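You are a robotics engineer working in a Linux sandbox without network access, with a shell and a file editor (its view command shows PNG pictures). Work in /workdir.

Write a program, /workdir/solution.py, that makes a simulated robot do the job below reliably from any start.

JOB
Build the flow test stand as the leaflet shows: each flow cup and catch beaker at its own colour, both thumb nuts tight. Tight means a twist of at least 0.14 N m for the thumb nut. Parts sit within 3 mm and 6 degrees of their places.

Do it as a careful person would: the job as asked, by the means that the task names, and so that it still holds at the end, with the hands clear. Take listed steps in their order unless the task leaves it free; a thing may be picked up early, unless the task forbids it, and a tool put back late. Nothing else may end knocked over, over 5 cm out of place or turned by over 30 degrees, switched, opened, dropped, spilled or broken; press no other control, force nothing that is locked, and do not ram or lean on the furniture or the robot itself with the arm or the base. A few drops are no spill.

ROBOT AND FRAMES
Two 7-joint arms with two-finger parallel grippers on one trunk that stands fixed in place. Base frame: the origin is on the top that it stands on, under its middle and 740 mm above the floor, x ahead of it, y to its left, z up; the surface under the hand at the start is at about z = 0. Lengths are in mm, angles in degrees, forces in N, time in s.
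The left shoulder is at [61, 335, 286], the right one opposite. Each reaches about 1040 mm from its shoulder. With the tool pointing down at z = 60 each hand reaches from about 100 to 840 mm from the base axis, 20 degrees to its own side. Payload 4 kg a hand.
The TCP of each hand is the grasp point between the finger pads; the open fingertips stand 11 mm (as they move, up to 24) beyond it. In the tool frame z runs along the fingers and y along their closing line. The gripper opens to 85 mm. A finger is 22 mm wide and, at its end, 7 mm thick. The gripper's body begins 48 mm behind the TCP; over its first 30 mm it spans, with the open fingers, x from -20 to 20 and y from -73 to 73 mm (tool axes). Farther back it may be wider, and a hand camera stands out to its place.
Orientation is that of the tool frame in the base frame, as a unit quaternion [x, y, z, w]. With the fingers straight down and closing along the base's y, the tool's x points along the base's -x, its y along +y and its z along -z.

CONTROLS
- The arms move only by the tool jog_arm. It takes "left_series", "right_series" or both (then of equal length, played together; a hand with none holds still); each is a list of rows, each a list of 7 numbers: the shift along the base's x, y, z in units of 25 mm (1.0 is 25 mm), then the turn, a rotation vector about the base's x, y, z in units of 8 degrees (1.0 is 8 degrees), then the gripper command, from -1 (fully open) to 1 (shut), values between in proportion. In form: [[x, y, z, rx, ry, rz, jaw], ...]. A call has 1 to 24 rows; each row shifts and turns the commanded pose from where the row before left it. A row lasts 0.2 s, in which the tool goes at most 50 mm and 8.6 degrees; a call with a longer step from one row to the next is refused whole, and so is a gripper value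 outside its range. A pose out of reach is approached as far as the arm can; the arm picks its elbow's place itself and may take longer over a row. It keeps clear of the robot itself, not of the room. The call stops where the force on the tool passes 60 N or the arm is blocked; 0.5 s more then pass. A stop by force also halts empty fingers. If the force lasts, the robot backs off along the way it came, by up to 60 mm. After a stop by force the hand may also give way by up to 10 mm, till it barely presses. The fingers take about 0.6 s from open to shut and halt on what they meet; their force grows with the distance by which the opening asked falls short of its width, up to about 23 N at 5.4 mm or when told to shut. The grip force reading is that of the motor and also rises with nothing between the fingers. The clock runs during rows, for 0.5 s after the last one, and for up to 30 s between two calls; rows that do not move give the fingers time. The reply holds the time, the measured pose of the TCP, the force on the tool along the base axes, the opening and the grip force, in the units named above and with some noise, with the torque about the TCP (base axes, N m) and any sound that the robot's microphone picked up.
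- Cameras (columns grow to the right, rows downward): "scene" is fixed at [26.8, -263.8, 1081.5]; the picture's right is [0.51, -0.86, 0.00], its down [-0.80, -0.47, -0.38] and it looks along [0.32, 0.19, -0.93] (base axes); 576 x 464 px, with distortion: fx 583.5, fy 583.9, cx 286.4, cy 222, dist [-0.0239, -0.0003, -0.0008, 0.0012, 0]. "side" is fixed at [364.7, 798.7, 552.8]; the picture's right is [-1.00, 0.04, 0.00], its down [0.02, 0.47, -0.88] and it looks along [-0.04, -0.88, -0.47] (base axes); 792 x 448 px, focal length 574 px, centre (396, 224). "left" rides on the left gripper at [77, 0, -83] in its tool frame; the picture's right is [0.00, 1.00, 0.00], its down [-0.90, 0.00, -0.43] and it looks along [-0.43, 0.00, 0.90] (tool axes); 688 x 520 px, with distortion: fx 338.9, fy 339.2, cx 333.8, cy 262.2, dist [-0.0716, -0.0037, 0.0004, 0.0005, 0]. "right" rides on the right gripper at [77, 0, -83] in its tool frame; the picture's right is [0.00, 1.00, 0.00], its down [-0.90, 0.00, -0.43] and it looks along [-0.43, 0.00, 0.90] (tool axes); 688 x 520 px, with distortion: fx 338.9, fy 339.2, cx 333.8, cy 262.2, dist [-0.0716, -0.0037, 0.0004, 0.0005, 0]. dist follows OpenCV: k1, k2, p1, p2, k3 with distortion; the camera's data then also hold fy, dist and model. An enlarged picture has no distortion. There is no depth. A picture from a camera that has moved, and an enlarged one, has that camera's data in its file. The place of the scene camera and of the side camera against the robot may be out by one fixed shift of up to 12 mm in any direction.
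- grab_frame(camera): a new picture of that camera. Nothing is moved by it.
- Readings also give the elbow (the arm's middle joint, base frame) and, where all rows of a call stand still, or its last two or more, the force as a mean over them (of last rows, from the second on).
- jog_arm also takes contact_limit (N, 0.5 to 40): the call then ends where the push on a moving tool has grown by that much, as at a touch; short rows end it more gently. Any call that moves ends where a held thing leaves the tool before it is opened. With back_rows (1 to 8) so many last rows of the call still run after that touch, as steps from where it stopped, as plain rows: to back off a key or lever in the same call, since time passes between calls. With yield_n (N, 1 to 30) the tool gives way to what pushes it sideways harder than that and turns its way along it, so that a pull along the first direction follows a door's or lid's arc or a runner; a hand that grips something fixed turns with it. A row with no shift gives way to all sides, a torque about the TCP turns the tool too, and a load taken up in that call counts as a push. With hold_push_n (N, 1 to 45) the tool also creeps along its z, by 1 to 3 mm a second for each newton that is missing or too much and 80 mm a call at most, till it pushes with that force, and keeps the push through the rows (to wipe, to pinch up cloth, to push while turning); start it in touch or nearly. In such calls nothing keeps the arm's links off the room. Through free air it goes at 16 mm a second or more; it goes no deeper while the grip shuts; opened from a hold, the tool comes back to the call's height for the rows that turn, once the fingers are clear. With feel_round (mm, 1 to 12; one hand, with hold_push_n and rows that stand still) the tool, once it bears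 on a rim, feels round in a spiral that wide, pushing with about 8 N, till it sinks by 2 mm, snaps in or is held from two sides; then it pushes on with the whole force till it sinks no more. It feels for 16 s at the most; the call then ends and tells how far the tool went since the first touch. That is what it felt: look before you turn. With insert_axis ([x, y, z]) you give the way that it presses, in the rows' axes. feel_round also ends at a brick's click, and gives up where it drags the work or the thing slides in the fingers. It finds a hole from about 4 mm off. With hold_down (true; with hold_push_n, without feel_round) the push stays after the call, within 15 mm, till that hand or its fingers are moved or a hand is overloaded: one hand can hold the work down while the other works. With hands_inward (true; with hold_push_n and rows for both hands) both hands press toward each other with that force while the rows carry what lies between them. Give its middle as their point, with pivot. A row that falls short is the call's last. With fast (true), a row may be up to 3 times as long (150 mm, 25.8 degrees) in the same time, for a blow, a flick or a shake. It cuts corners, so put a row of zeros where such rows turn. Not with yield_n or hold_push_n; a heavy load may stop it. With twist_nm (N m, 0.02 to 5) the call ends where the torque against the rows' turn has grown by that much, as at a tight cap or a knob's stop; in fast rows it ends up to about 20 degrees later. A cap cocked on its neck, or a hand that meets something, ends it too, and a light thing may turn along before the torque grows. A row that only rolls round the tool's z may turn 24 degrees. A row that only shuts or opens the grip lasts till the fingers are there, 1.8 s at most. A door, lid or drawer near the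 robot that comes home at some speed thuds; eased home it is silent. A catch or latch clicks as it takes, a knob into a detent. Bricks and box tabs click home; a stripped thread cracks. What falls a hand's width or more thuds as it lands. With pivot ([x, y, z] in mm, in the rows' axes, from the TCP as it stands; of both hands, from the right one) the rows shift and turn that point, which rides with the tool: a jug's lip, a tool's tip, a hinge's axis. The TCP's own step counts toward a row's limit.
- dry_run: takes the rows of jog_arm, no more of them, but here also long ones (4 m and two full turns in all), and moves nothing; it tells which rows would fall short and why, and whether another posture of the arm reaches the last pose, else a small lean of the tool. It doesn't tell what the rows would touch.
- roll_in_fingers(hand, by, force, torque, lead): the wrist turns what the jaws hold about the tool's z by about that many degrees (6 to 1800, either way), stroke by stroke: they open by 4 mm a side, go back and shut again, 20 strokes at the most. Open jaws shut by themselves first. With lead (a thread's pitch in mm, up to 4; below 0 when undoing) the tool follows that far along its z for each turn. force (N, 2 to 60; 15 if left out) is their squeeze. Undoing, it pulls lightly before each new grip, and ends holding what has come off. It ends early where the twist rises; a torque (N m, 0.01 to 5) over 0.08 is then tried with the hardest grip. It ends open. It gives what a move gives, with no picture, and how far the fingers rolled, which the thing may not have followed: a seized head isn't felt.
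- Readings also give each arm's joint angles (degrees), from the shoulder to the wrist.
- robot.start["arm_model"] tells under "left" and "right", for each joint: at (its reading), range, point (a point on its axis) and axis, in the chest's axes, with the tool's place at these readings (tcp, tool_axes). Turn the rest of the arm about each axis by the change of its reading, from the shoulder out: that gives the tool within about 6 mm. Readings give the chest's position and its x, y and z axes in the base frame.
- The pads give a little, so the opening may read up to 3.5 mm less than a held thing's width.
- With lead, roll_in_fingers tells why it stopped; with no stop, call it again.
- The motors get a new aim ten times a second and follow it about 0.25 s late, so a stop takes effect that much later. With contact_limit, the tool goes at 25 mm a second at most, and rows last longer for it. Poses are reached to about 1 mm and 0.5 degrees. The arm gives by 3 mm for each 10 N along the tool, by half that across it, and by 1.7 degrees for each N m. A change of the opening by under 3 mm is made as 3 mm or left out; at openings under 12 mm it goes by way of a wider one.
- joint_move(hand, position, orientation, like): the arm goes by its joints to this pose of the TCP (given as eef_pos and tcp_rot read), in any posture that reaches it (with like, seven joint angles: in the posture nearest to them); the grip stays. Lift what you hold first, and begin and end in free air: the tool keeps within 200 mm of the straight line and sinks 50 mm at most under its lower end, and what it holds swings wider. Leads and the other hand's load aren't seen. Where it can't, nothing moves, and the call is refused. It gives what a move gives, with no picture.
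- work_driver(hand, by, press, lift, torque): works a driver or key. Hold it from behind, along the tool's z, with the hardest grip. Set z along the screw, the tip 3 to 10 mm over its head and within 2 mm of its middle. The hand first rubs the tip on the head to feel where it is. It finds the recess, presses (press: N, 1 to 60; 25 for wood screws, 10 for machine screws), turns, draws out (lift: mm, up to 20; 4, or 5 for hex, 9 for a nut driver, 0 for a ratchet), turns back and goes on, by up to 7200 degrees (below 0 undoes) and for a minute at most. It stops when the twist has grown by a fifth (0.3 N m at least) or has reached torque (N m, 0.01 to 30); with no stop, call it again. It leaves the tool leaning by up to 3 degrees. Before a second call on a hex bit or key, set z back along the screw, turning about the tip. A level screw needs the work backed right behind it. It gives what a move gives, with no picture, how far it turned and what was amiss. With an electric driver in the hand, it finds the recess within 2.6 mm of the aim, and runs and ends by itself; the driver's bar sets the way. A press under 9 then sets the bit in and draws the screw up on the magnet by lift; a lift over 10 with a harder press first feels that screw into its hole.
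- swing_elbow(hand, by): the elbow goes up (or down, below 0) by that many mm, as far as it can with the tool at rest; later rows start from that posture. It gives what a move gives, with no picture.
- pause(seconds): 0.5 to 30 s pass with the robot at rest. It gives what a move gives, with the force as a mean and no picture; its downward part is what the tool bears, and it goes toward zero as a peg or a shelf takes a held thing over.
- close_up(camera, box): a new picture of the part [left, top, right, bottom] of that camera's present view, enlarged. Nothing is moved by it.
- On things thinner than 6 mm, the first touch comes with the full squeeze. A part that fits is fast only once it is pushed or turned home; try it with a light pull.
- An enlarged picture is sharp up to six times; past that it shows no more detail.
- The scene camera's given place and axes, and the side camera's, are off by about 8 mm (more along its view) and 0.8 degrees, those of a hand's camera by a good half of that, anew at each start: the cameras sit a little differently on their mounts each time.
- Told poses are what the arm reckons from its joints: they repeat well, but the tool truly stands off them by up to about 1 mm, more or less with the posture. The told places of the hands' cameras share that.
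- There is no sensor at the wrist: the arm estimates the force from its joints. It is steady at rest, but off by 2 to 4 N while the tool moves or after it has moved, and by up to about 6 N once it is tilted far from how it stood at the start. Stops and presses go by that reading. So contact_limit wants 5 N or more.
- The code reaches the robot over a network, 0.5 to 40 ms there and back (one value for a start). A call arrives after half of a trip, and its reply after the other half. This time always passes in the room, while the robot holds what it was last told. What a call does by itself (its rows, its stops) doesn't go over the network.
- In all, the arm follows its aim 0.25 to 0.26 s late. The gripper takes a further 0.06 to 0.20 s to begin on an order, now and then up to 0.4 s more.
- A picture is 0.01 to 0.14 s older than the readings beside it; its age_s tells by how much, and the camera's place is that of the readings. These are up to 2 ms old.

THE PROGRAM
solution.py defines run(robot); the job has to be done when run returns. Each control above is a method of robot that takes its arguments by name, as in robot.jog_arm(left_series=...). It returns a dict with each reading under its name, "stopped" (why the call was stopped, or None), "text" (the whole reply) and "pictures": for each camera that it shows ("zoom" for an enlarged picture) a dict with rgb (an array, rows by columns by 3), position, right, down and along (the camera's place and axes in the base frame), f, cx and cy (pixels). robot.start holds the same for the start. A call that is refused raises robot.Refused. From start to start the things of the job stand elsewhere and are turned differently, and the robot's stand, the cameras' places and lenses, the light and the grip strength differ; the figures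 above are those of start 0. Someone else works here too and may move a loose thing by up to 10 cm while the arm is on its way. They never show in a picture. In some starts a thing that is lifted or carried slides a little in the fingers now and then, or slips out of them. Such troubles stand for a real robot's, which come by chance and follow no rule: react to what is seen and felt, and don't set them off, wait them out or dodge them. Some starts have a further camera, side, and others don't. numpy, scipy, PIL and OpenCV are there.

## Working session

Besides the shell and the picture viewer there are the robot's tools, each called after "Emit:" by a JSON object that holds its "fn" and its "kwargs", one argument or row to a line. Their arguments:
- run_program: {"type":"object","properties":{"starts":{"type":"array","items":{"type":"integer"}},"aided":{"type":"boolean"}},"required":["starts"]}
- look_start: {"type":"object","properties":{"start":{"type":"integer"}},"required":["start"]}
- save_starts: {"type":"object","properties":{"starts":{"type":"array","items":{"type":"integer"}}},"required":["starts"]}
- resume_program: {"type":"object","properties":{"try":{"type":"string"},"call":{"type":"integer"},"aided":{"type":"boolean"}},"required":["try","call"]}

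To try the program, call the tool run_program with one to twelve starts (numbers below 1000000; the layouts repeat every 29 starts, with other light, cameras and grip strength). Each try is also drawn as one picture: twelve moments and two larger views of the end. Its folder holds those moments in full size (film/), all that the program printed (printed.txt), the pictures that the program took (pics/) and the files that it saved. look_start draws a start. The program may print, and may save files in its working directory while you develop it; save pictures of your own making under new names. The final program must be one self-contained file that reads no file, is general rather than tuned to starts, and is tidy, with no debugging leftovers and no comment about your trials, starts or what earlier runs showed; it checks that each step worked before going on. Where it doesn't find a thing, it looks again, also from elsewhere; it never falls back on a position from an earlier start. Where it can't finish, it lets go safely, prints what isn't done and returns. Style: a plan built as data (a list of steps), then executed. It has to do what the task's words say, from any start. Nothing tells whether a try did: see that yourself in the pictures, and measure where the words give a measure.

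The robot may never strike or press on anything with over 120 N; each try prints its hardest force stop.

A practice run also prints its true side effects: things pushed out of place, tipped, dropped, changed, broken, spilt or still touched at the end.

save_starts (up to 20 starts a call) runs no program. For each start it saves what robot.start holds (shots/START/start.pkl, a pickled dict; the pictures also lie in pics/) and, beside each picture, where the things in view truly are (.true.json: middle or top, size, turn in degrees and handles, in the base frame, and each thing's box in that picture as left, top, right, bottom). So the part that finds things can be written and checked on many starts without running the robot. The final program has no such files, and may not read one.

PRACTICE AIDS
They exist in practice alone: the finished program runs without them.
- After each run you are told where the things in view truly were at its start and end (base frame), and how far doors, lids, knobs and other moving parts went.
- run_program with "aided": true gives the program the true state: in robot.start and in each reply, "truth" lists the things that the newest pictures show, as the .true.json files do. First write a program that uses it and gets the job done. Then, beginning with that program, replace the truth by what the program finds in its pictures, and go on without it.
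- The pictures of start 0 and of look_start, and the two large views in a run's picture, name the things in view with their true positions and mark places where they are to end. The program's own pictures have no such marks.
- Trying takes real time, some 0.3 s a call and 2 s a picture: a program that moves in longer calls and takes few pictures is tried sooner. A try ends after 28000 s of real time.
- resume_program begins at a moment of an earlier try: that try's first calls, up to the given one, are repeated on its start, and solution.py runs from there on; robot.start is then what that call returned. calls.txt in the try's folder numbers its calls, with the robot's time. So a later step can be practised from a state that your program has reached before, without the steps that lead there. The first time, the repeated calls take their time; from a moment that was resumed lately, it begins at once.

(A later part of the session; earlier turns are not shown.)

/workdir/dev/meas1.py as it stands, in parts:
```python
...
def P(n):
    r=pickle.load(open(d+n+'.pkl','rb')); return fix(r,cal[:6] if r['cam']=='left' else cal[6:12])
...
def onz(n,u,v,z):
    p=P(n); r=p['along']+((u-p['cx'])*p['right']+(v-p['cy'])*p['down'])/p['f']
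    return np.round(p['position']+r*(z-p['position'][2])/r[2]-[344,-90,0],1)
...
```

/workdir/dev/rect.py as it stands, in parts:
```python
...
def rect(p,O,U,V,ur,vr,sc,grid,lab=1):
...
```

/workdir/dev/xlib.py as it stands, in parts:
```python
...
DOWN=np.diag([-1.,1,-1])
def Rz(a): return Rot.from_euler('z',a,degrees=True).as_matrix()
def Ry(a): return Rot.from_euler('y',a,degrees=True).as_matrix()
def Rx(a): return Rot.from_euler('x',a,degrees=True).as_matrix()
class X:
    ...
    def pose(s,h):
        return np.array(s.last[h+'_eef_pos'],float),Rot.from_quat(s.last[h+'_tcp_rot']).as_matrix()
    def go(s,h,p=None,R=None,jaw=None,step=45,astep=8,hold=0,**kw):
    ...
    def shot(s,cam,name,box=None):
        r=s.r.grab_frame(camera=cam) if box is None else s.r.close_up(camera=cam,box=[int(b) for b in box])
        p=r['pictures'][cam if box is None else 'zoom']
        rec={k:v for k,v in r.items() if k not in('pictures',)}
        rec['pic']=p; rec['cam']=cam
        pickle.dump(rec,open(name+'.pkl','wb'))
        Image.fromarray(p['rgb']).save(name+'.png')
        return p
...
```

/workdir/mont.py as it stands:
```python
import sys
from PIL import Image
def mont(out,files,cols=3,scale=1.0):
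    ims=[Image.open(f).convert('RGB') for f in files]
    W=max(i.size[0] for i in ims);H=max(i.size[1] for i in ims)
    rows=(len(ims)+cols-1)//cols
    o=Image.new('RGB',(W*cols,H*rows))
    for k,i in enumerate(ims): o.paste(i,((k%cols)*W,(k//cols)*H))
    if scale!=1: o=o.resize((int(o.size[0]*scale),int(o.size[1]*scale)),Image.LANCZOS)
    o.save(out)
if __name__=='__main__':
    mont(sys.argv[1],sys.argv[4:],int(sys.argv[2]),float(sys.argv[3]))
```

View /workdir/m1.png

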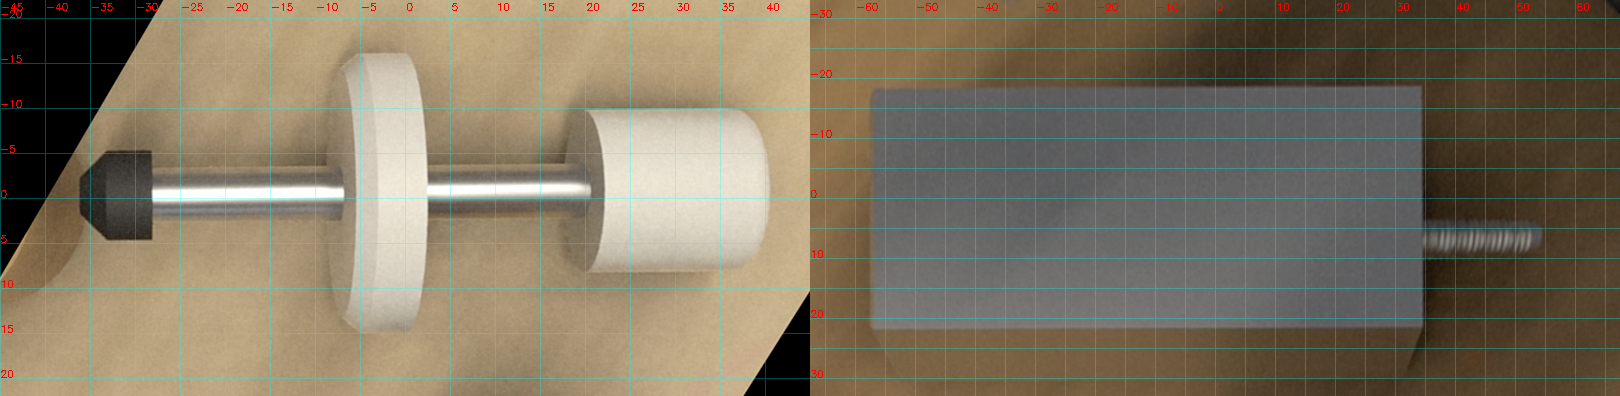

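View /workdir/m0.png

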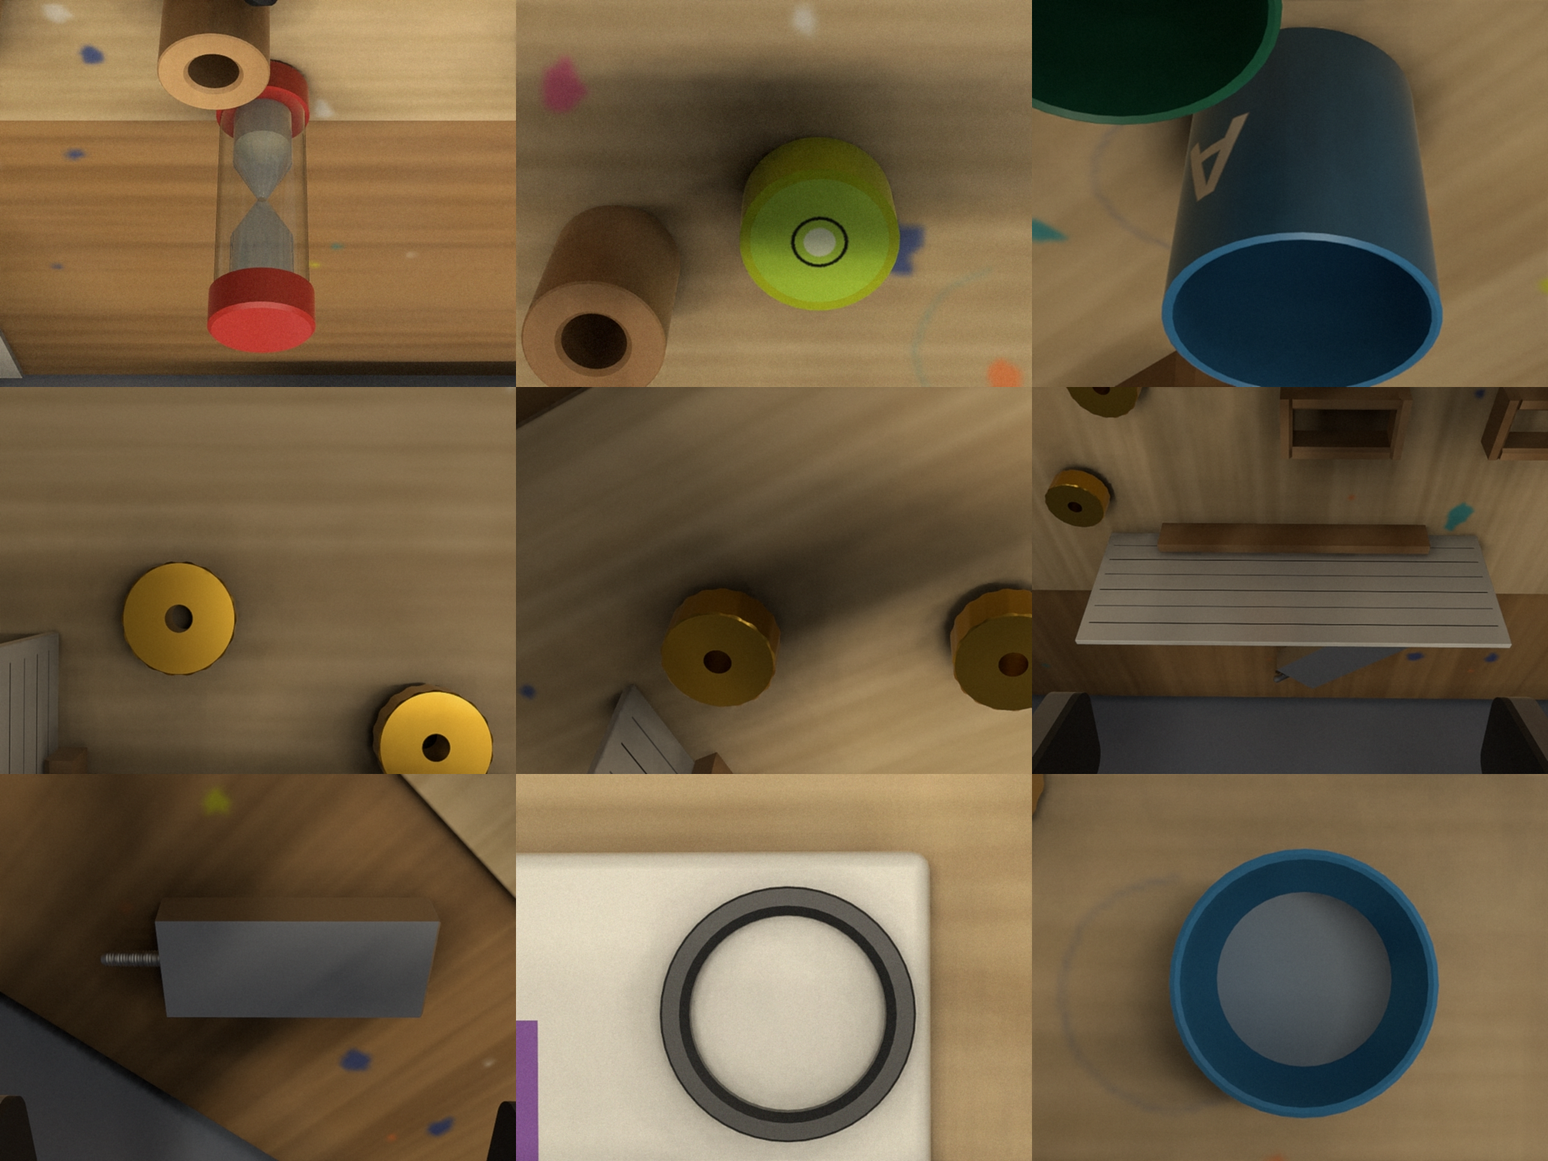

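```bash
cd /workdir
cat > dev/meas2.py <<'E'
import sys; sys.path.insert(0,'dev')
from meas1 import *
T=np.array([380.1,149,220])
a=rect(P('grip_y-1'),T,[1,0,0],[0,0,1],(-90,90),(210,-35),2.6,10,2)
b=rect(P('grip_y0'),T,[1,0,0],[0,0,1],(-70,70),(210,-35),2.6,10,2)
c=rect(P('grip_y1'),T,[1,0,0],[0,0,1],(-70,70),(210,-35),2.6,10,2)
d_=rect(P('grip_x'),T,[1,0,0],[0,0,1],(-125,70),(210,-35),2.6,10,2)
Image.fromarray(np.hstack([a,b,c,d_])).save('m1.png')
print('timer',onz('timer_side',208/.75,322/.75,89),onz('timer_side',315/.75,322/.75,89))
def m(c,r,u,v): return (u-c*516)/.75,(v-r*387)/.75
print('bring',[onz('bring_top',*m(1,2,*a),29) for a in((660,1014),(680,1014),(691,1014),(886,1014),(896,1014),(915,1014),(788,887),(788,1141))],onz('bring_top',*m(1,2,700,853),22))
print('beaker',[onz('beaker_top',*m(2,2,*a),51) for a in((1170,983),(1181,983),(1438,983))],[onz('beaker_top',*m(2,2,*a),11) for a in((1217,979),(1391,979))])
print('nut',[onz('nut_top',*m(0,1,*a),20) for a in((123,618),(165,618),(192,618),(235,618))])
print('level',[onz('level_side',*m(1,0,*a),21) for a in((740,240),(900,240))])
E
python3 dev/meas2.py; cd runs/005_start6;  python3 ../../mont.py ../../m0.png 3 0.7 own-1.png own0.png own1.png
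```

```text
timer [170.1 315.3  89. ] [169.9 339.5  89. ]
bring [array([-60.4, 123.8,  29. ]), array([-60.4, 126.9,  29. ]), array([-60.4, 128.6,  29. ]), array([-60.4, 158.9,  29. ]), array([-60.4, 160.4,  29. ]), array([-60.4, 163.3,  29. ]), array([-80.1, 143.7,  29. ]), array([-40.7, 143.6,  29. ])] [-86.  129.6  22. ]
beaker [array([  -9.1, -253.7,   51. ]), array([  -9.1, -252.1,   51. ]), array([  -9.4, -213.8,   51. ])] [array([  -9.1, -249.4,   11. ]), array([  -9.4, -218.1,   11. ])]
nut [array([ -75.3, -369. ,   20. ]), array([ -75.3, -358.8,   20. ]), array([ -75.3, -352.2,   20. ]), array([ -75.4, -341.7,   20. ])]
level [array([-97.1, 342.4,  21. ]), array([-97.1, 373. ,  21. ])]
```

View /workdir/m1.png

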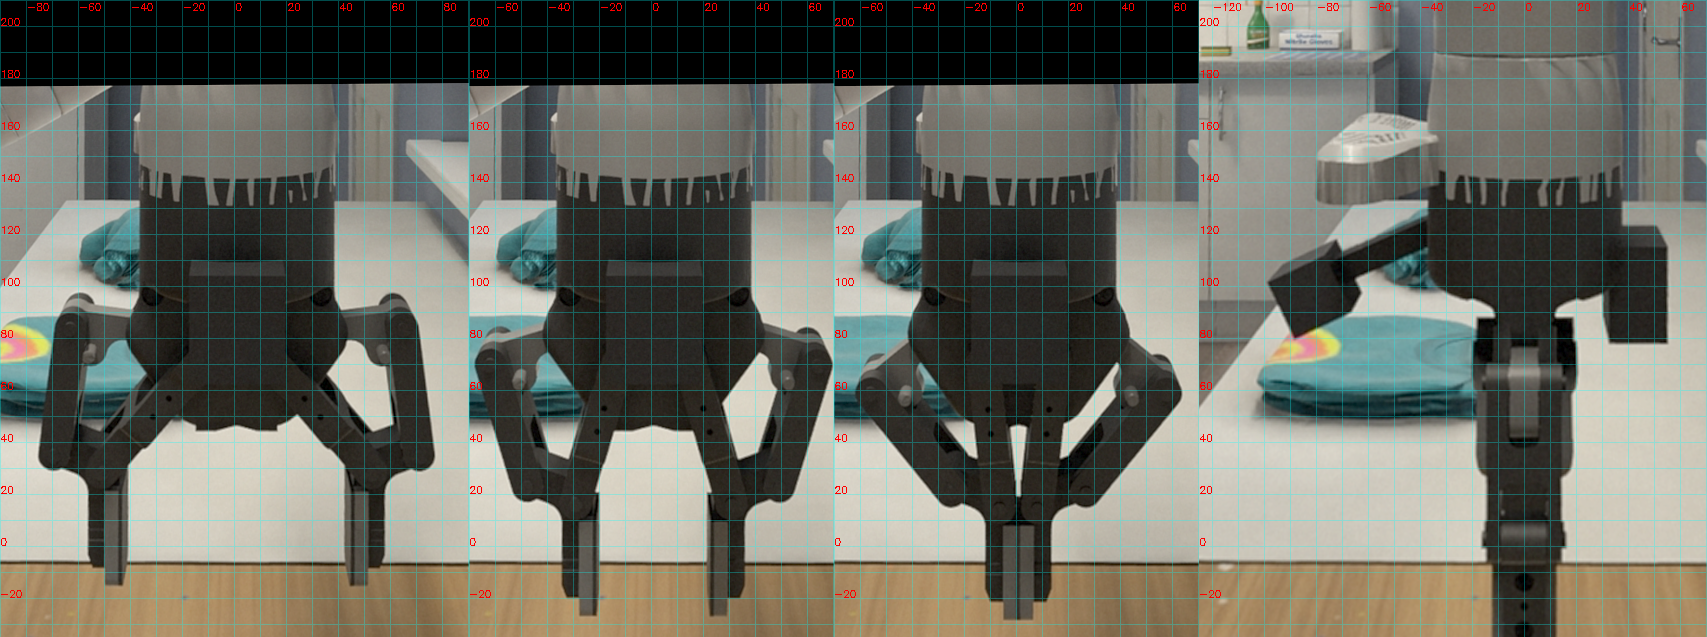

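View /workdir/m0.png

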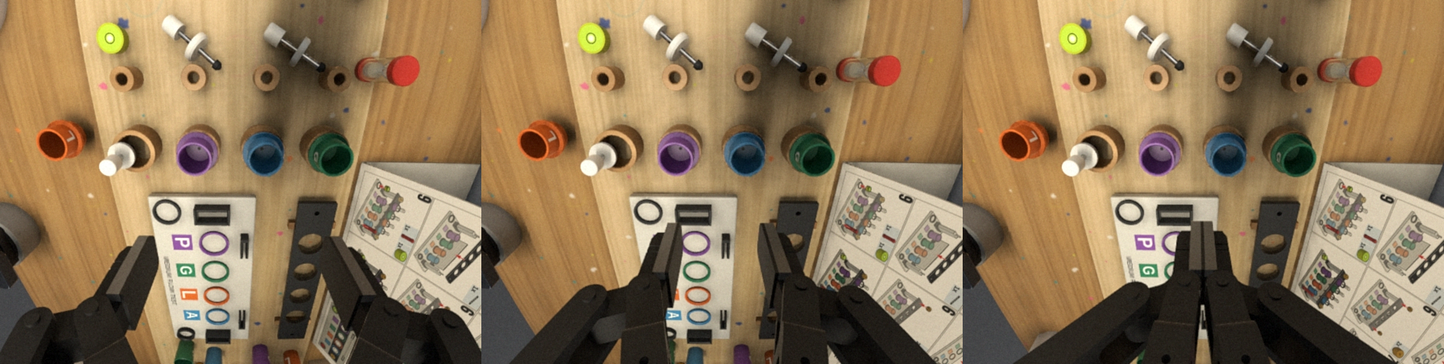

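```bash
cd /workdir
cat > dev/e3.py <<'E'
def run(robot):
    x=X(robot); L=[]
    def rec(tag,h):
        r=x.last; L.append((tag,h,r['time_s'],r[h+'_eef_pos'],r[h+'_tcp_rot'],r[h+'_joint angles'],r[h+'_elbow']))
    def walk(tag,h,p,R,n,hold=0):
        p0,R0=x.pose(h); rv=Rot.from_matrix(R@R0.T).as_rotvec()
        for i in range(1,n+1):
            x.go(h,p0+(np.array(p)-p0)*i/n,Rot.from_rotvec(rv*i/n).as_matrix()@R0,hold=hold); rec(tag,h)
    x.go('right',[420,-400,330],DOWN)
    h='left'
    walk('a',h,[400,200,300],DOWN,1)
    for by in (60,-150):
        x.last=robot.swing_elbow(hand=h,by=by); rec(f'swing{by}',h); print(x.last['text'][:200])
        walk('still',h,[400,200,300],DOWN,2,hold=8)
        walk('down',h,[400,200,150],DOWN,5)
        walk('up',h,[400,200,300],DOWN,5)
        walk('side',h,[400,-100,300],DOWN,3)
        walk('back',h,[400,200,300],DOWN,3)
    q=np.array(x.last['left_joint angles'])
    for like in ([-60,40,-90,100,40,80,150],[60,40,40,100,-30,60,100],[20,20,0,100,0,60,100]):
        try:
            x.last=robot.joint_move(hand=h,position=[400,200,300],orientation=[0,1,0,0],like=like); rec('jm',h)
        except robot.Refused as e: print('refused',e)
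        walk('still',h,[400,200,300],DOWN,1,hold=8)
        walk('down',h,[400,200,150],DOWN,3)
        walk('up',h,[400,200,300],DOWN,3)
    walk('yaw',h,[400,200,300],Rz(180)@DOWN@Rz(1),9)
    walk('yaw',h,[400,200,300],Rz(90)@DOWN,3)
    walk('tilt',h,[400,200,300],Rx(-45)@Rz(90)@DOWN,3)
    walk('tilt',h,[400,200,300],Rx(45)@Rz(90)@DOWN,6)
    walk('tilt',h,[400,200,300],Ry(45)@Rz(90)@DOWN,6)
    walk('tilt',h,[400,200,300],Ry(-35)@Rz(90)@DOWN,6)
    pickle.dump(L,open('log.pkl','wb'))
E
cat dev/xlib.py dev/e3.py > solution.py
```

```text
(no output)
```

Emit:
{"fn": "run_program", "kwargs": {
  "starts": [4]
}}

```text
start 4: the program ran to its end; ended at 111 s after 97 calls; force stops 0; side effects: none; picture: runs/006_start4/film.png
truly, at the start (base frame, mm): stand leg middle [609.0, -298.0, 11.0], turned -90.0 degrees; stand leg middle [530.0, -446.0, 66.0], turned 2.0 degrees; cup bridge middle [493.0, -90.0, 23.0], turned -90.0 degrees; catch beaker middle [411.0, -325.0, 30.0], turned -90.0 degrees; flow cup middle [335.0, 145.0, 39.0], turned -90.0 degrees; cup plunger middle [133.0, 327.0, 15.0], turned 134.0 degrees; catch beaker middle [204.0, -257.0, 30.0], turned -16.0 degrees; flow cup middle [487.0, 145.0, 39.0], turned -90.0 degrees; cup plunger middle [217.0, 272.0, 24.0], turned 80.0 degrees; catch beaker middle [487.0, -325.0, 30.0], turned -90.0 degrees; flow cup middle [259.0, 145.0, 39.0], turned -90.0 degrees; cup plunger middle [358.0, 312.0, 24.0], turned -179.0 degrees; catch beaker middle [335.0, -325.0, 30.0], turned -90.0 degrees; flow cup middle [420.0, 190.0, 37.0], turned -174.0 degrees; cup plunger middle [395.0, 263.0, 24.0], turned -21.0 degrees; ruled plate middle [373.0, -480.0, 44.0], turned 0.0 degrees
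truly, at the end (base frame, mm): stand leg middle [609.0, -298.0, 11.0], turned -90.0 degrees; stand leg middle [530.0, -446.0, 66.0], turned 2.0 degrees; cup bridge middle [493.0, -90.0, 23.0], turned -90.0 degrees; catch beaker middle [411.0, -325.0, 30.0], turned -90.0 degrees; flow cup middle [335.0, 145.0, 39.0], turned -90.0 degrees; cup plunger middle [133.0, 327.0, 15.0], turned 134.0 degrees; catch beaker middle [204.0, -257.0, 30.0], turned -16.0 degrees; flow cup middle [487.0, 145.0, 39.0], turned -90.0 degrees; cup plunger middle [217.0, 272.0, 24.0], turned 80.0 degrees; catch beaker middle [487.0, -325.0, 30.0], turned -90.0 degrees; flow cup middle [259.0, 145.0, 39.0], turned -90.0 degrees; cup plunger middle [358.0, 312.0, 24.0], turned -179.0 degrees; catch beaker middle [335.0, -325.0, 30.0], turned -90.0 degrees; flow cup middle [420.0, 190.0, 37.0], turned -174.0 degrees; cup plunger middle [395.0, 263.0, 24.0], turned -21.0 degrees; ruled plate middle [373.0, -480.0, 44.0], turned 0.0 degrees
go [400.7 199.8 300.1] err [-0.3 -0.6  0.9] [ 0.39 -0.08  0.03] q [-11.0, 7.5, -22.4, 102.1, -12.1, 68.3, 83.0] t 96.6 F [1.1, 1.8, -1.3] w 85.1
left go [400.5 199.8 300. ] err [-0.2  0.7 -1.1] [-0.21 -0.   -0.12] q [-0.3, 10.1, -24.7, 97.9, 4.2, 72.8, 64.8] t 97.5 F [0.3, 1.7, 0.6] w 85.1
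left go [400.3 199.9 300. ] err [ 0.2 -0.7 -0.3] [ 0.17 -0.09  0.04] q [12.1, 15.8, -25.6, 93.1, 19.0, 82.5, 48.3] t 98.5 F [1.3, -0.4, -0.5] w 85.1
left go [400.2 200.  300. ] err [-0.4  0.2  1.2] [-0.18 -0.04  0.14] q [22.6, 22.7, -24.6, 89.1, 29.0, 93.4, 38.2] t 99.4 F [2.9, -0.6, 1.0] w 85.1
left go [400. 200. 300.] err [-0.1  0.2 -0.1] [ 0.15 -0.01 -0.18] q [31.7, 31.0, -22.2, 86.1, 36.4, 104.0, 31.6] t 100.3 F [2.4, -0.6, 1.1] w 85.1
left go [399.9 200.2 299.9] err [ 0.2 -0.2  0.3] [ 0.1   0.14 -0.16] q [25.9, 30.9, -23.2, 81.7, 30.3, 104.6, 39.1] t 101.2 F [2.6, 0.1, -1.1] w 85.1
left go [399.9 200.1 299.9] err [ 0.5 -0.2  0.1] [-0.28 -0.08 -0.03] q [19.0, 31.9, -25.7, 77.6, 24.2, 105.9, 44.9] t 102.1 F [2.2, 0.1, -0.3] w 85.1
left go [400.  200.1 300. ] err [-0.6  0.4 -1.1] [0.26 0.03 0.04] q [13.7, 33.9, -26.3, 73.9, 18.0, 108.1, 50.4] t 103.0 F [1.1, -1.6, -0.7] w 85.1
left go [400.  200.1 300. ] err [0.8 0.7 0.4] [-0.33  0.15  0.17] q [8.1, 36.6, -27.1, 70.1, 11.5, 110.9, 55.5] t 103.9 F [0.7, 0.3, -0.7] w 85.1
left go [400. 200. 300.] err [-0.6 -0.6 -0.2] [ 0.16  0.1  -0.02] q [3.7, 39.8, -27.9, 67.5, 5.6, 113.6, 58.7] t 104.9 F [0.6, 1.5, 0.2] w 85.1
left go [400. 200. 300.] err [ 0.2 -0.1  0.3] [-0.22 -0.21  0.09] q [-0.9, 43.3, -28.8, 65.3, -0.5, 116.1, 61.7] t 105.8 F [0.1, 0.9, 0.0] w 85.1
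left go [400.2 199.9 300.2] err [ 0.2  1.  -0.1] [ 0.36  0.2  -0.1 ] q [-2.1, 34.2, -29.6, 73.6, 2.4, 104.8, 62.7] t 106.7 F [2.1, 2.2, -2.6] w 85.1
left go [400.1 199.9 300.2] err [-0.  -0.6  0.4] [-0.18  0.04 -0.14] q [-3.9, 24.4, -30.7, 83.3, 4.0, 91.9, 63.4] t 107.6 F [0.5, -0.5, -2.2] w 85.1
left go [400.1 200.  300.2] err [-0.6 -0.2 -0.1] [-0.02  0.13  0.24] q [-5.4, 14.4, -31.3, 93.8, 5.2, 78.3, 63.1] t 108.5 F [1.1, 2.0, 0.1] w 85.1
left go [400.1 200.  300.1] err [ 0.  -0.1  0.1] [ 0.18 -0.44 -0.15] q [-5.8, 4.5, -31.8, 104.7, 7.0, 63.7, 61.7] t 109.4 F [1.8, 1.1, -1.4] w 85.1
left go [400. 200. 300.] err [ 0.6 -0.2 -0.1] [-0.31  0.    0.11] q [-5.7, -4.1, -32.2, 115.4, 9.5, 48.9, 58.0] t 110.6 F [2.8, 1.7, -0.9] w 85.1
left go [400. 200. 300.] err [0.1 0.5 0.1] [0.21 0.03 0.15] q [-7.2, -11.3, -36.8, 126.3, 19.2, 33.8, 45.8] t 111.5 F [1.8, -0.1, 0.9] w 85.1
```

```bash
cd /workdir; d=$(ls -d runs/* | tail -1); echo $d; grep -i -A1 -E "refus|stopp" $d/printed.txt | cut -c1-300; python3 -c "
import pickle,numpy as np
for t,h,ts,p,r,q,e in pickle.load(open('$d/log.pkl','rb')): print(t,ts,' '.join('%d'%v for v in p),'|',' '.join('%.0f'%v for v in q),'|',' '.join('%d'%v for v in e))
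"
```

```text
runs/006_start4
a 2.8 399 200 300 | -3 10 -28 98 5 73 154 | 131 339 700
swing60 3.6 400 199 300 | -3 10 -28 98 5 73 154 | 133 340 700
still 5.9 400 199 300 | -3 10 -28 98 5 73 154 | 133 340 700
still 8.2 399 199 300 | -3 10 -28 98 5 73 154 | 133 340 700
down 8.9 399 200 269 | -2 12 -28 102 6 68 153 | 144 339 698
down 9.6 399 199 240 | -2 14 -28 106 7 62 151 | 157 339 695
down 10.3 400 199 209 | -1 16 -28 109 9 57 150 | 176 338 690
down 11.0 399 199 179 | -0 19 -27 112 11 51 148 | 194 336 683
down 11.7 400 200 149 | 1 22 -26 115 14 46 146 | 215 334 677
up 12.4 400 200 180 | -0 19 -27 112 11 51 147 | 194 337 684
up 13.1 400 200 209 | -2 16 -28 109 9 57 150 | 176 339 690
up 13.8 400 200 239 | -3 14 -29 106 8 62 151 | 159 341 695
up 14.5 399 200 270 | -4 12 -29 102 6 68 152 | 144 341 697
up 15.2 400 200 300 | -4 11 -30 98 5 73 153 | 132 341 699
side 17.1 399 100 299 | 10 18 -33 90 10 76 137 | 185 315 686
side 18.2 400 0 300 | 25 27 -31 77 13 80 124 | 231 258 663
side 19.3 400 -100 299 | 38 37 -30 60 18 87 117 | 262 182 623
back 21.1 400 0 300 | 24 27 -32 78 14 80 124 | 231 260 663
back 22.2 399 100 300 | 10 17 -33 90 10 75 136 | 181 316 689
back 23.3 400 200 299 | -4 11 -30 98 6 73 153 | 136 341 700
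swing-150 26.7 400 199 299 | -29 52 -109 97 50 101 102 | 342 501 547
still 29.0 400 200 299 | -29 52 -108 97 49 100 102 | 341 501 548
still 31.3 399 199 300 | -29 52 -109 97 50 100 102 | 340 503 547
down 32.0 400 200 269 | -29 54 -107 101 52 97 101 | 347 507 537
down 32.9 399 199 240 | -29 57 -105 105 54 94 98 | 358 510 521
down 33.6 400 200 210 | -29 59 -102 108 56 91 97 | 366 513 509
down 34.3 399 199 180 | -28 61 -100 111 59 88 96 | 375 513 496
down 35.0 400 200 149 | -27 64 -97 114 63 86 93 | 386 513 477
up 35.7 400 199 180 | -28 61 -100 111 60 88 95 | 375 513 496
up 36.4 400 200 209 | -29 59 -103 108 57 91 97 | 367 512 507
up 37.1 400 199 240 | -29 56 -105 105 54 94 99 | 357 510 522
up 37.8 400 200 270 | -29 54 -107 101 51 97 101 | 347 506 537
up 38.5 400 200 299 | -29 52 -109 97 50 100 102 | 341 503 547
side 40.3 399 100 300 | -12 50 -100 89 50 98 96 | 370 409 558
side 41.4 399 0 298 | 6 52 -92 77 53 99 94 | 385 309 552
side 42.5 399 -100 300 | 24 55 -85 59 57 103 95 | 377 204 533
back 43.8 400 0 300 | 6 52 -92 77 53 99 93 | 385 311 552
back 45.6 399 98 300 | -11 50 -100 88 50 99 97 | 371 405 559
back 46.7 399 200 300 | -30 52 -109 97 49 100 102 | 338 505 550
jm 48.7 400 199 299 | -34 29 -83 97 29 81 127 | 219 453 655
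still 51.0 399 200 300 | -35 29 -84 97 30 81 127 | 216 450 656
down 52.0 399 200 250 | -32 32 -80 104 33 73 124 | 236 455 647
down 52.9 399 199 200 | -29 35 -75 109 37 66 120 | 262 453 633
down 54.0 400 200 150 | -25 39 -69 114 43 59 115 | 290 448 618
up 54.9 400 200 200 | -29 35 -75 109 37 66 120 | 259 452 635
up 55.8 399 199 249 | -32 31 -79 104 32 73 124 | 235 452 648
up 56.7 400 200 300 | -34 29 -83 97 29 81 128 | 217 451 657
jm 60.5 400 199 300 | 9 9 -14 98 2 73 156 | 126 325 700
still 62.8 400 200 299 | 9 9 -14 98 2 73 157 | 125 324 700
down 63.7 399 199 249 | 9 12 -14 105 3 64 156 | 146 323 698
down 64.6 399 200 199 | 9 16 -14 110 5 55 154 | 173 317 691
down 65.5 400 200 149 | 10 20 -14 115 7 45 152 | 204 311 680
up 66.5 400 199 200 | 8 16 -15 110 5 54 154 | 171 319 692
up 67.4 399 200 249 | 8 12 -16 104 4 64 155 | 147 323 696
up 68.3 400 200 300 | 7 10 -16 98 3 73 156 | 129 326 700
jm 70.2 400 199 299 | -9 12 -37 97 8 74 151 | 140 350 698
still 72.5 400 199 300 | -10 11 -37 98 7 73 152 | 135 350 699
down 73.5 399 199 250 | -9 14 -36 104 9 64 149 | 158 351 694
down 74.4 400 200 200 | -8 19 -37 110 13 56 145 | 189 355 684
down 75.5 399 200 149 | -5 24 -34 115 18 47 140 | 225 351 672
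up 76.3 400 199 200 | -8 19 -37 110 14 56 144 | 189 355 685
up 77.4 399 200 250 | -11 15 -39 104 10 65 149 | 161 356 693
up 78.3 400 200 299 | -12 12 -40 98 8 73 151 | 139 354 697
yaw 79.4 400 199 299 | -9 12 -36 97 7 73 132 | 139 349 699
yaw 80.5 400 199 299 | -7 11 -33 98 6 73 113 | 135 345 700
yaw 81.6 400 200 299 | -4 11 -30 98 6 73 94 | 134 341 700
yaw 82.7 400 199 299 | -2 11 -27 98 6 73 74 | 134 338 699
yaw 83.8 400 200 300 | 0 10 -25 98 4 73 55 | 132 336 699
yaw 84.9 399 200 299 | 2 10 -22 98 4 73 36 | 129 333 701
yaw 86.0 400 199 300 | 4 10 -20 98 4 73 16 | 128 330 701
yaw 87.1 400 200 300 | 6 10 -17 98 3 73 -3 | 128 328 701
yaw 88.2 400 199 299 | 8 9 -15 98 3 73 -23 | 126 325 701
yaw 89.5 399 200 300 | 6 9 -18 98 3 73 7 | 125 329 701
yaw 90.8 399 200 299 | 3 10 -21 98 4 73 35 | 130 332 701
yaw 92.1 399 199 299 | 0 10 -25 98 5 73 64 | 132 335 699
tilt 93.0 399 199 300 | -12 8 -23 102 -13 68 84 | 112 347 702
tilt 93.9 399 200 299 | -22 9 -20 107 -29 69 103 | 116 358 702
tilt 94.8 401 199 300 | -30 14 -19 111 -42 72 121 | 141 384 694
tilt 95.7 400 200 299 | -22 9 -20 107 -29 69 104 | 117 359 702
tilt 96.6 400 199 301 | -11 8 -22 102 -12 68 83 | 111 346 702
tilt 97.5 400 200 299 | -0 10 -25 98 4 73 65 | 131 336 700
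tilt 98.5 400 199 299 | 12 16 -26 93 19 82 48 | 171 312 690
tilt 99.4 399 200 301 | 23 23 -25 89 29 93 38 | 210 274 674
tilt 100.3 399 200 299 | 32 31 -22 86 36 104 32 | 245 222 648
tilt 101.2 400 200 300 | 26 31 -23 82 30 105 39 | 254 242 648
tilt 102.1 400 199 300 | 19 32 -26 78 24 106 45 | 270 264 644
tilt 103.0 399 200 298 | 14 34 -26 74 18 108 50 | 287 280 637
tilt 103.9 400 200 300 | 8 37 -27 70 12 111 56 | 307 300 625
tilt 104.9 399 199 299 | 4 40 -28 68 6 114 59 | 327 318 611
tilt 105.8 400 199 300 | -1 43 -29 65 -0 116 62 | 346 341 594
tilt 106.7 400 200 300 | -2 34 -30 74 2 105 63 | 293 345 636
tilt 107.6 400 199 300 | -4 24 -31 83 4 92 63 | 230 348 670
tilt 108.5 399 199 300 | -5 14 -31 94 5 78 63 | 160 346 694
tilt 109.4 400 199 300 | -6 4 -32 105 7 64 62 | 89 338 706
tilt 110.6 400 199 300 | -6 -4 -32 115 10 49 58 | 26 332 705
tilt 111.5 400 200 300 | -7 -11 -37 126 19 34 46 | -25 326 698
```

```bash
cd /workdir
cat > dev/t.py <<'E'
import sys; sys.path.insert(0,'dev')
from rect import *
d=pickle.load(open('shots/18/start.pkl','rb'))
a=rect(d['pictures']['right'],[0,0,20],[0,1,0],[1,0,0],(-200,-520),(500,150),2,20)
b=rect(d['pictures']['scene'],[0,0,20],[0,1,0],[1,0,0],(500,-520),(560,60),1.4,20,2)
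Image.fromarray(np.hstack([a,b])).save('m0.png')
E
python3 dev/t.py
```

```text
(no output)
```

View /workdir/m0.png

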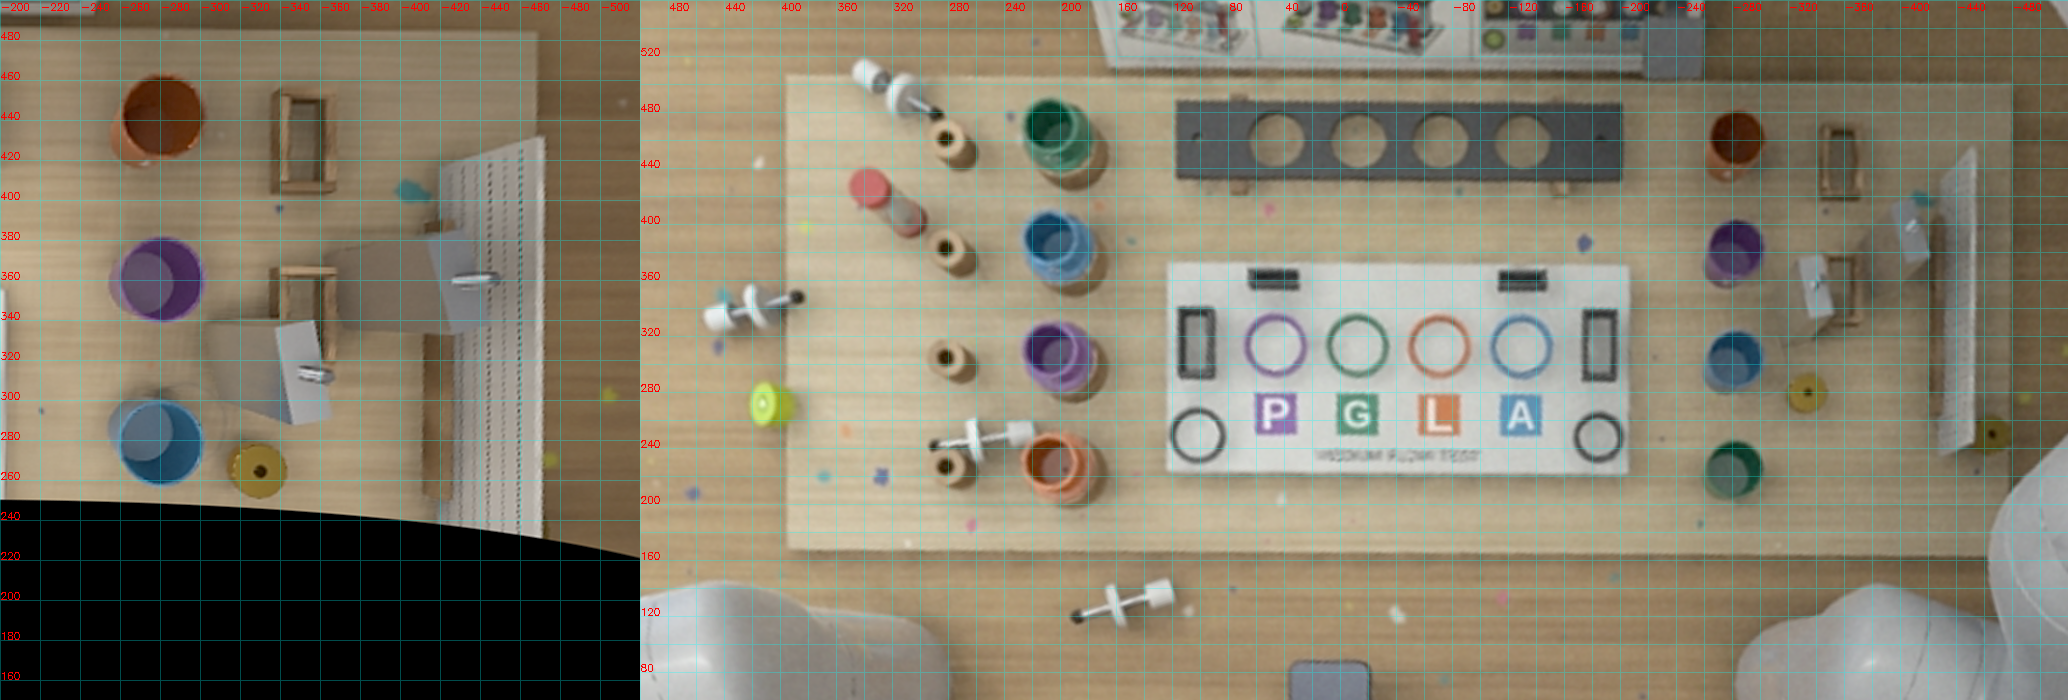

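```bash
cd /workdir; cat > dev/e4.py <<'E'
import builtins
LOG=open('log.txt','w')
def print(*a): builtins.print(*a,file=LOG,flush=True)
def jw(w): return 1-2*w/85
def run(robot):
    x=X(robot)
    def mv(h,p,yaw,q,yaw2,wopen,name,zs=230,release=True):
        x.go(h,[p[0],p[1],zs],Rz(yaw)@DOWN,jaw=jw(wopen))
        x.go(h,[p[0],p[1],p[2]+30],Rz(yaw)@DOWN,hold=2)
        x.go(h,p,Rz(yaw)@DOWN,step=10,contact_limit=8)
        x.go(h,p,Rz(yaw)@DOWN,hold=2)
        x.jaw[h]=1; x.last=robot.jog_arm(**{h+'_series':[[0,0,0,0,0,0,1]]}); print('GRIP',name,x.last[h+'_grip_width'],x.last[h+'_grip_force'],x.last[h+'_force'],x.last['time_s'])
        x.go(h,[p[0],p[1],zs],Rz(yaw)@DOWN,step=25)
        x.go(h,[q[0],q[1],zs],Rz(yaw2)@DOWN)
        x.go(h,[q[0],q[1],q[2]+26],Rz(yaw2)@DOWN,hold=2)
        x.go(h,[q[0],q[1],q[2]+26],Rz(yaw2)@DOWN,hold=2)
        x.shot(h,name+'_hover')
        x.go(h,[q[0],q[1],q[2]-5],Rz(yaw2)@DOWN,step=3,contact_limit=10); print('PLACE',name,q,x.last[h+'_eef_pos'],x.last[h+'_force'],x.last[h+'_wrist_torque'],[k for k in x.last if 'sound' in k],x.last['text'][:150].split('\n')[0])
        x.shot(h,name+'_down')
        if release:
            x.go(h,jaw=jw(wopen),hold=2); x.go(h,[q[0],q[1],zs],step=25)
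    X0,Y0=298,-40
    x.go('left',[350,300,300],DOWN)
    mv('right',[283,-430,81],0,[X0+44.8,Y0-40,94],90,25,'plate')
    mv('right',[361,-275,58],90,[X0,Y0+87,71],60,50,'beaker')
    mv('right',[322,-319,100],11,[X0,Y0+142,113],0,32,'leg1')
    mv('right',[359,-381,100],16,[X0,Y0-142,113],0,32,'leg2')
    mv('right',[443,-40,34],90,[X0,Y0,131],90,68,'bridge')
    mv('right',[267,-333,35],90,[X0,Y0-142,162],90,44,'nut',release=False)
    for k in range(3):
        x.last=r=robot.roll_in_fingers(hand='right',by=1800,force=15,torque=.18,lead=1.0)
        print('ROLL',{k:v for k,v in r.items() if 'left' not in k and 'chest' not in k and k not in('text','truth')})
        x.shot('right',f'roll{k}',[230,220,440,420])
    x.jaw['right']=jw(44)
    p,R=x.pose('right'); x.go('right',p+[0,0,80]); x.go('right',[400,-300,300],DOWN)
    mv('left',[285,195,73],0,[X0,Y0+87,157],90,48,'cup',zs=260)
    x.go('left',[350,300,300],DOWN)
    x.shot('scene','end',[150,130,430,300])
E
cat dev/xlib.py dev/e4.py > solution.py
```

```text
(no output)
```

Emit:
{"fn": "run_program", "kwargs": {
  "starts": [18]
}}

```text
start 18: the program ran to its end; ended at 162 s after 107 calls; force stops 0; side effects: pressed on wallx- with the arm or base; picture: runs/007_start18/film.png
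truly, at the start (base frame, mm): stand leg middle [359.0, -381.0, 66.0], turned 106.0 degrees; stand leg middle [322.0, -319.0, 66.0], turned 101.0 degrees; cup bridge middle [443.0, -40.0, 23.0], turned -90.0 degrees; catch beaker middle [361.0, -275.0, 30.0], turned -90.0 degrees; flow cup middle [285.0, 195.0, 39.0], turned -90.0 degrees; cup plunger middle [230.0, 254.0, 24.0], turned 11.0 degrees; catch beaker middle [209.0, -275.0, 30.0], turned -90.0 degrees; flow cup middle [437.0, 195.0, 39.0], turned -90.0 degrees; cup plunger middle [115.0, 158.0, 15.0], turned -138.0 degrees; catch beaker middle [437.0, -275.0, 30.0], turned -90.0 degrees; flow cup middle [209.0, 195.0, 39.0], turned -90.0 degrees; cup plunger middle [325.0, 417.0, 15.0], turned -173.0 degrees; catch beaker middle [285.0, -275.0, 30.0], turned -90.0 degrees; flow cup middle [361.0, 195.0, 39.0], turned -90.0 degrees; cup plunger middle [474.0, 312.0, 24.0], turned 148.0 degrees; ruled plate middle [323.0, -430.0, 44.0], turned 0.0 degrees
truly, at the end (base frame, mm): stand leg middle [359.0, -381.0, 66.0], turned 106.0 degrees; stand leg middle [322.0, -319.0, 66.0], turned 101.0 degrees; cup bridge middle [299.0, -40.0, 58.0], turned -90.0 degrees; catch beaker middle [298.0, 47.0, 44.0], turned -121.0 degrees; flow cup middle [298.0, 47.0, 80.0], turned 3.0 degrees; cup plunger middle [230.0, 254.0, 24.0], turned 11.0 degrees; catch beaker middle [209.0, -275.0, 30.0], turned -90.0 degrees; flow cup middle [437.0, 195.0, 39.0], turned -90.0 degrees; cup plunger middle [115.0, 158.0, 15.0], turned -138.0 degrees; catch beaker middle [437.0, -275.0, 30.0], turned -90.0 degrees; flow cup middle [209.0, 195.0, 39.0], turned -90.0 degrees; cup plunger middle [325.0, 417.0, 15.0], turned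 -173.0 degrees; catch beaker middle [285.0, -275.0, 30.0], turned -90.0 degrees; flow cup middle [361.0, 195.0, 39.0], turned -90.0 degrees; cup plunger middle [474.0, 312.0, 24.0], turned 148.0 degrees; ruled plate middle [343.0, -40.0, 58.0], turned 90.0 degrees
```

```bash
cd /workdir; d=$(ls -d runs/* | tail -1); echo $d; grep -E "^(GRIP|PLACE|ROLL|STOP)" $d/log.txt | cut -c1-900; cd $d; python3 ../../mont.py ../../m0.png 4 0.6 plate_hover.png beaker_hover.png leg1_hover.png bridge_hover.png nut_hover.png roll0.png cup_hover.png end.png
```

```text
runs/007_start18
GRIP plate 2.7 37.7 [1.9, -0.3, 1.0] 10.3
STOPPED stopped in row 11 (right hand): the force on the tool changed by as much as was asked; the commanded pose now lies on the row's line, as far along as the tool got
PLACE plate [342.8, -80, 94] [343.0, -79.8, 95.1] [2.3, 0.0, 0.8] [0.22, 0.29, -0.02] [] time_s: 20.9
GRIP beaker 37.5 42.7 [1.6, 0.8, 0.3] 32.3
STOPPED stopped in row 11 (right hand): the force on the tool changed by as much as was asked; the commanded pose now lies on the row's line, as far along as the tool got
PLACE beaker [298, 47, 71] [298.1, 47.6, 74.2] [2.9, 2.0, 1.2] [-0.34, 0.35, -0.12] [] time_s: 42.2
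STOPPED stopped in row 9 (right hand): the arm was blocked (upper arm on something outside); the commanded pose is now the measured one
STOPPED stopped in row 3 (right hand): the arm was blocked (upper arm on something outside); the commanded pose is now the measured one
STOPPED stopped in row 4 (right hand): the arm was blocked (upper arm on something outside); the commanded pose is now the measured one
STOPPED stopped in row 2 (right hand): the arm was blocked (upper arm on something outside); the commanded pose is now the measured one
GRIP leg1 0.0 30.6 [1.3, 1.1, 0.7] 53.9
STOPPED stopped in row 2 (right hand): the arm was blocked (upper arm on something outside); the commanded pose is now the measured one
PLACE leg1 [298, 102, 113] [297.4, 102.6, 108.3] [0.8, -0.7, 0.9] [0.11, 0.04, -0.19] [] time_s: 64.2
STOPPED stopped in row 11 (right hand): the arm was blocked (upper arm on something outside); the commanded pose is now the measured one
STOPPED stopped in row 2 (right hand): the arm was blocked (upper arm on something outside); the commanded pose is now the measured one
STOPPED stopped in row 3 (right hand): the arm was blocked (upper arm on something outside); the commanded pose is now the measured one
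STOPPED stopped in row 3 (right hand): the arm was blocked (upper arm on something outside); the commanded pose is now the measured one
GRIP leg2 0.0 34.7 [3.1, -0.1, 0.4] 76.5
STOPPED stopped in row 3 (right hand): the arm was blocked (upper arm on something outside); the commanded pose is now the measured one
PLACE leg2 [298, -182, 113] [297.1, -181.8, 107.3] [2.2, 1.5, -0.1] [-0.22, 0.28, -0.08] [] time_s: 84.2
GRIP bridge 54.0 42.5 [2.0, 0.3, 1.2] 98.4
PLACE bridge [298, -40, 131] [298.1, -40.5, 126.1] [2.0, -0.4, -0.9] [0.1, 0.3, -0.05] [] time_s: 107.2
STOPPED stopped in row 7 (right hand): the arm was blocked (forearm on something outside); the commanded pose is now the measured one
STOPPED stopped in row 3 (right hand): the arm was blocked; the commanded pose is now the measured one
STOPPED stopped in row 5 (right hand): the arm was blocked (forearm on something outside); the commanded pose is now the measured one
STOPPED stopped in row 2 (right hand): the arm was blocked (forearm on something outside); the commanded pose is now the measured one
GRIP nut 0.0 33.5 [2.7, 1.0, 0.9] 118.7
STOPPED stopped in row 3 (right hand): the arm was blocked (forearm on something outside); the commanded pose is now the measured one
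PLACE nut [298, -182, 162] [298.3, -181.9, 157.0] [2.3, 2.2, 1.2] [-0.27, 0.42, -0.2] [] time_s: 127.0
ROLL {'stopped': 'the jaws are shut, and hold nothing', 'time_s': 129.3, 'right_eef_pos': [298.5, -181.8, 157.2], 'right_tcp_rot': [-0.707, 0.707, 0.0, 0.0], 'right_force': [2.3, 2.2, 1.2], 'right_mean force': [2.36, 2.18, 1.14], 'right_wrist_torque': [-0.26, 0.41, -0.18], 'right_grip_width': 0.0, 'right_grip_force': 33.8, 'right_joint angles': [-15.8, 74.2, -116.3, 127.0, 61.2, 100.2, 152.5], 'right_elbow': [443.9, -454.1, 405.9], 'hardest press of base, trunk or arm so far': '153 N', 'stops so far': 15, 'fingers rolled': 0.0, 'strokes': 0, 'pictures': {}}
ROLL {'stopped': 'the jaws are shut, and hold nothing', 'time_s': 131.5, 'right_eef_pos': [298.5, -181.8, 157.2], 'right_tcp_rot': [-0.707, 0.707, 0.0, 0.0], 'right_force': [2.4, 2.1, 1.1], 'right_mean force': [2.35, 2.19, 1.14], 'right_wrist_torque': [-0.24, 0.41, -0.19], 'right_grip_width': 0.0, 'right_grip_force': 33.9, 'right_joint angles': [-15.8, 74.2, -116.3, 127.0, 61.2, 100.2, 152.5], 'right_elbow': [443.9, -454.1, 405.9], 'hardest press of base, trunk or arm so far': '153 N', 'stops so far': 15, 'fingers rolled': 0.0, 'strokes': 0, 'pictures': {}}
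ROLL {'stopped': 'the jaws are shut, and hold nothing', 'time_s': 133.7, 'right_eef_pos': [298.5, -181.8, 157.2], 'right_tcp_rot': [-0.707, 0.707, 0.0, 0.0], 'right_force': [2.3, 2.1, 1.2], 'right_mean force': [2.34, 2.15, 1.12], 'right_wrist_torque': [-0.27, 0.4, -0.18], 'right_grip_width': 0.0, 'right_grip_force': 33.7, 'right_joint angles': [-15.8, 74.2, -116.3, 127.0, 61.2, 100.2, 152.5], 'right_elbow': [443.9, -454.1, 405.9], 'hardest press of base, trunk or arm so far': '153 N', 'stops so far': 15, 'fingers rolled': 0.0, 'strokes': 0, 'pictures': {}}
GRIP cup 38.1 42.3 [1.0, 0.7, 1.6] 145.4
PLACE cup [298, 47, 157] [298.7, 47.1, 152.0] [0.6, 0.7, 1.0] [-0.19, -0.05, -0.11] [] time_s: 156.1
```

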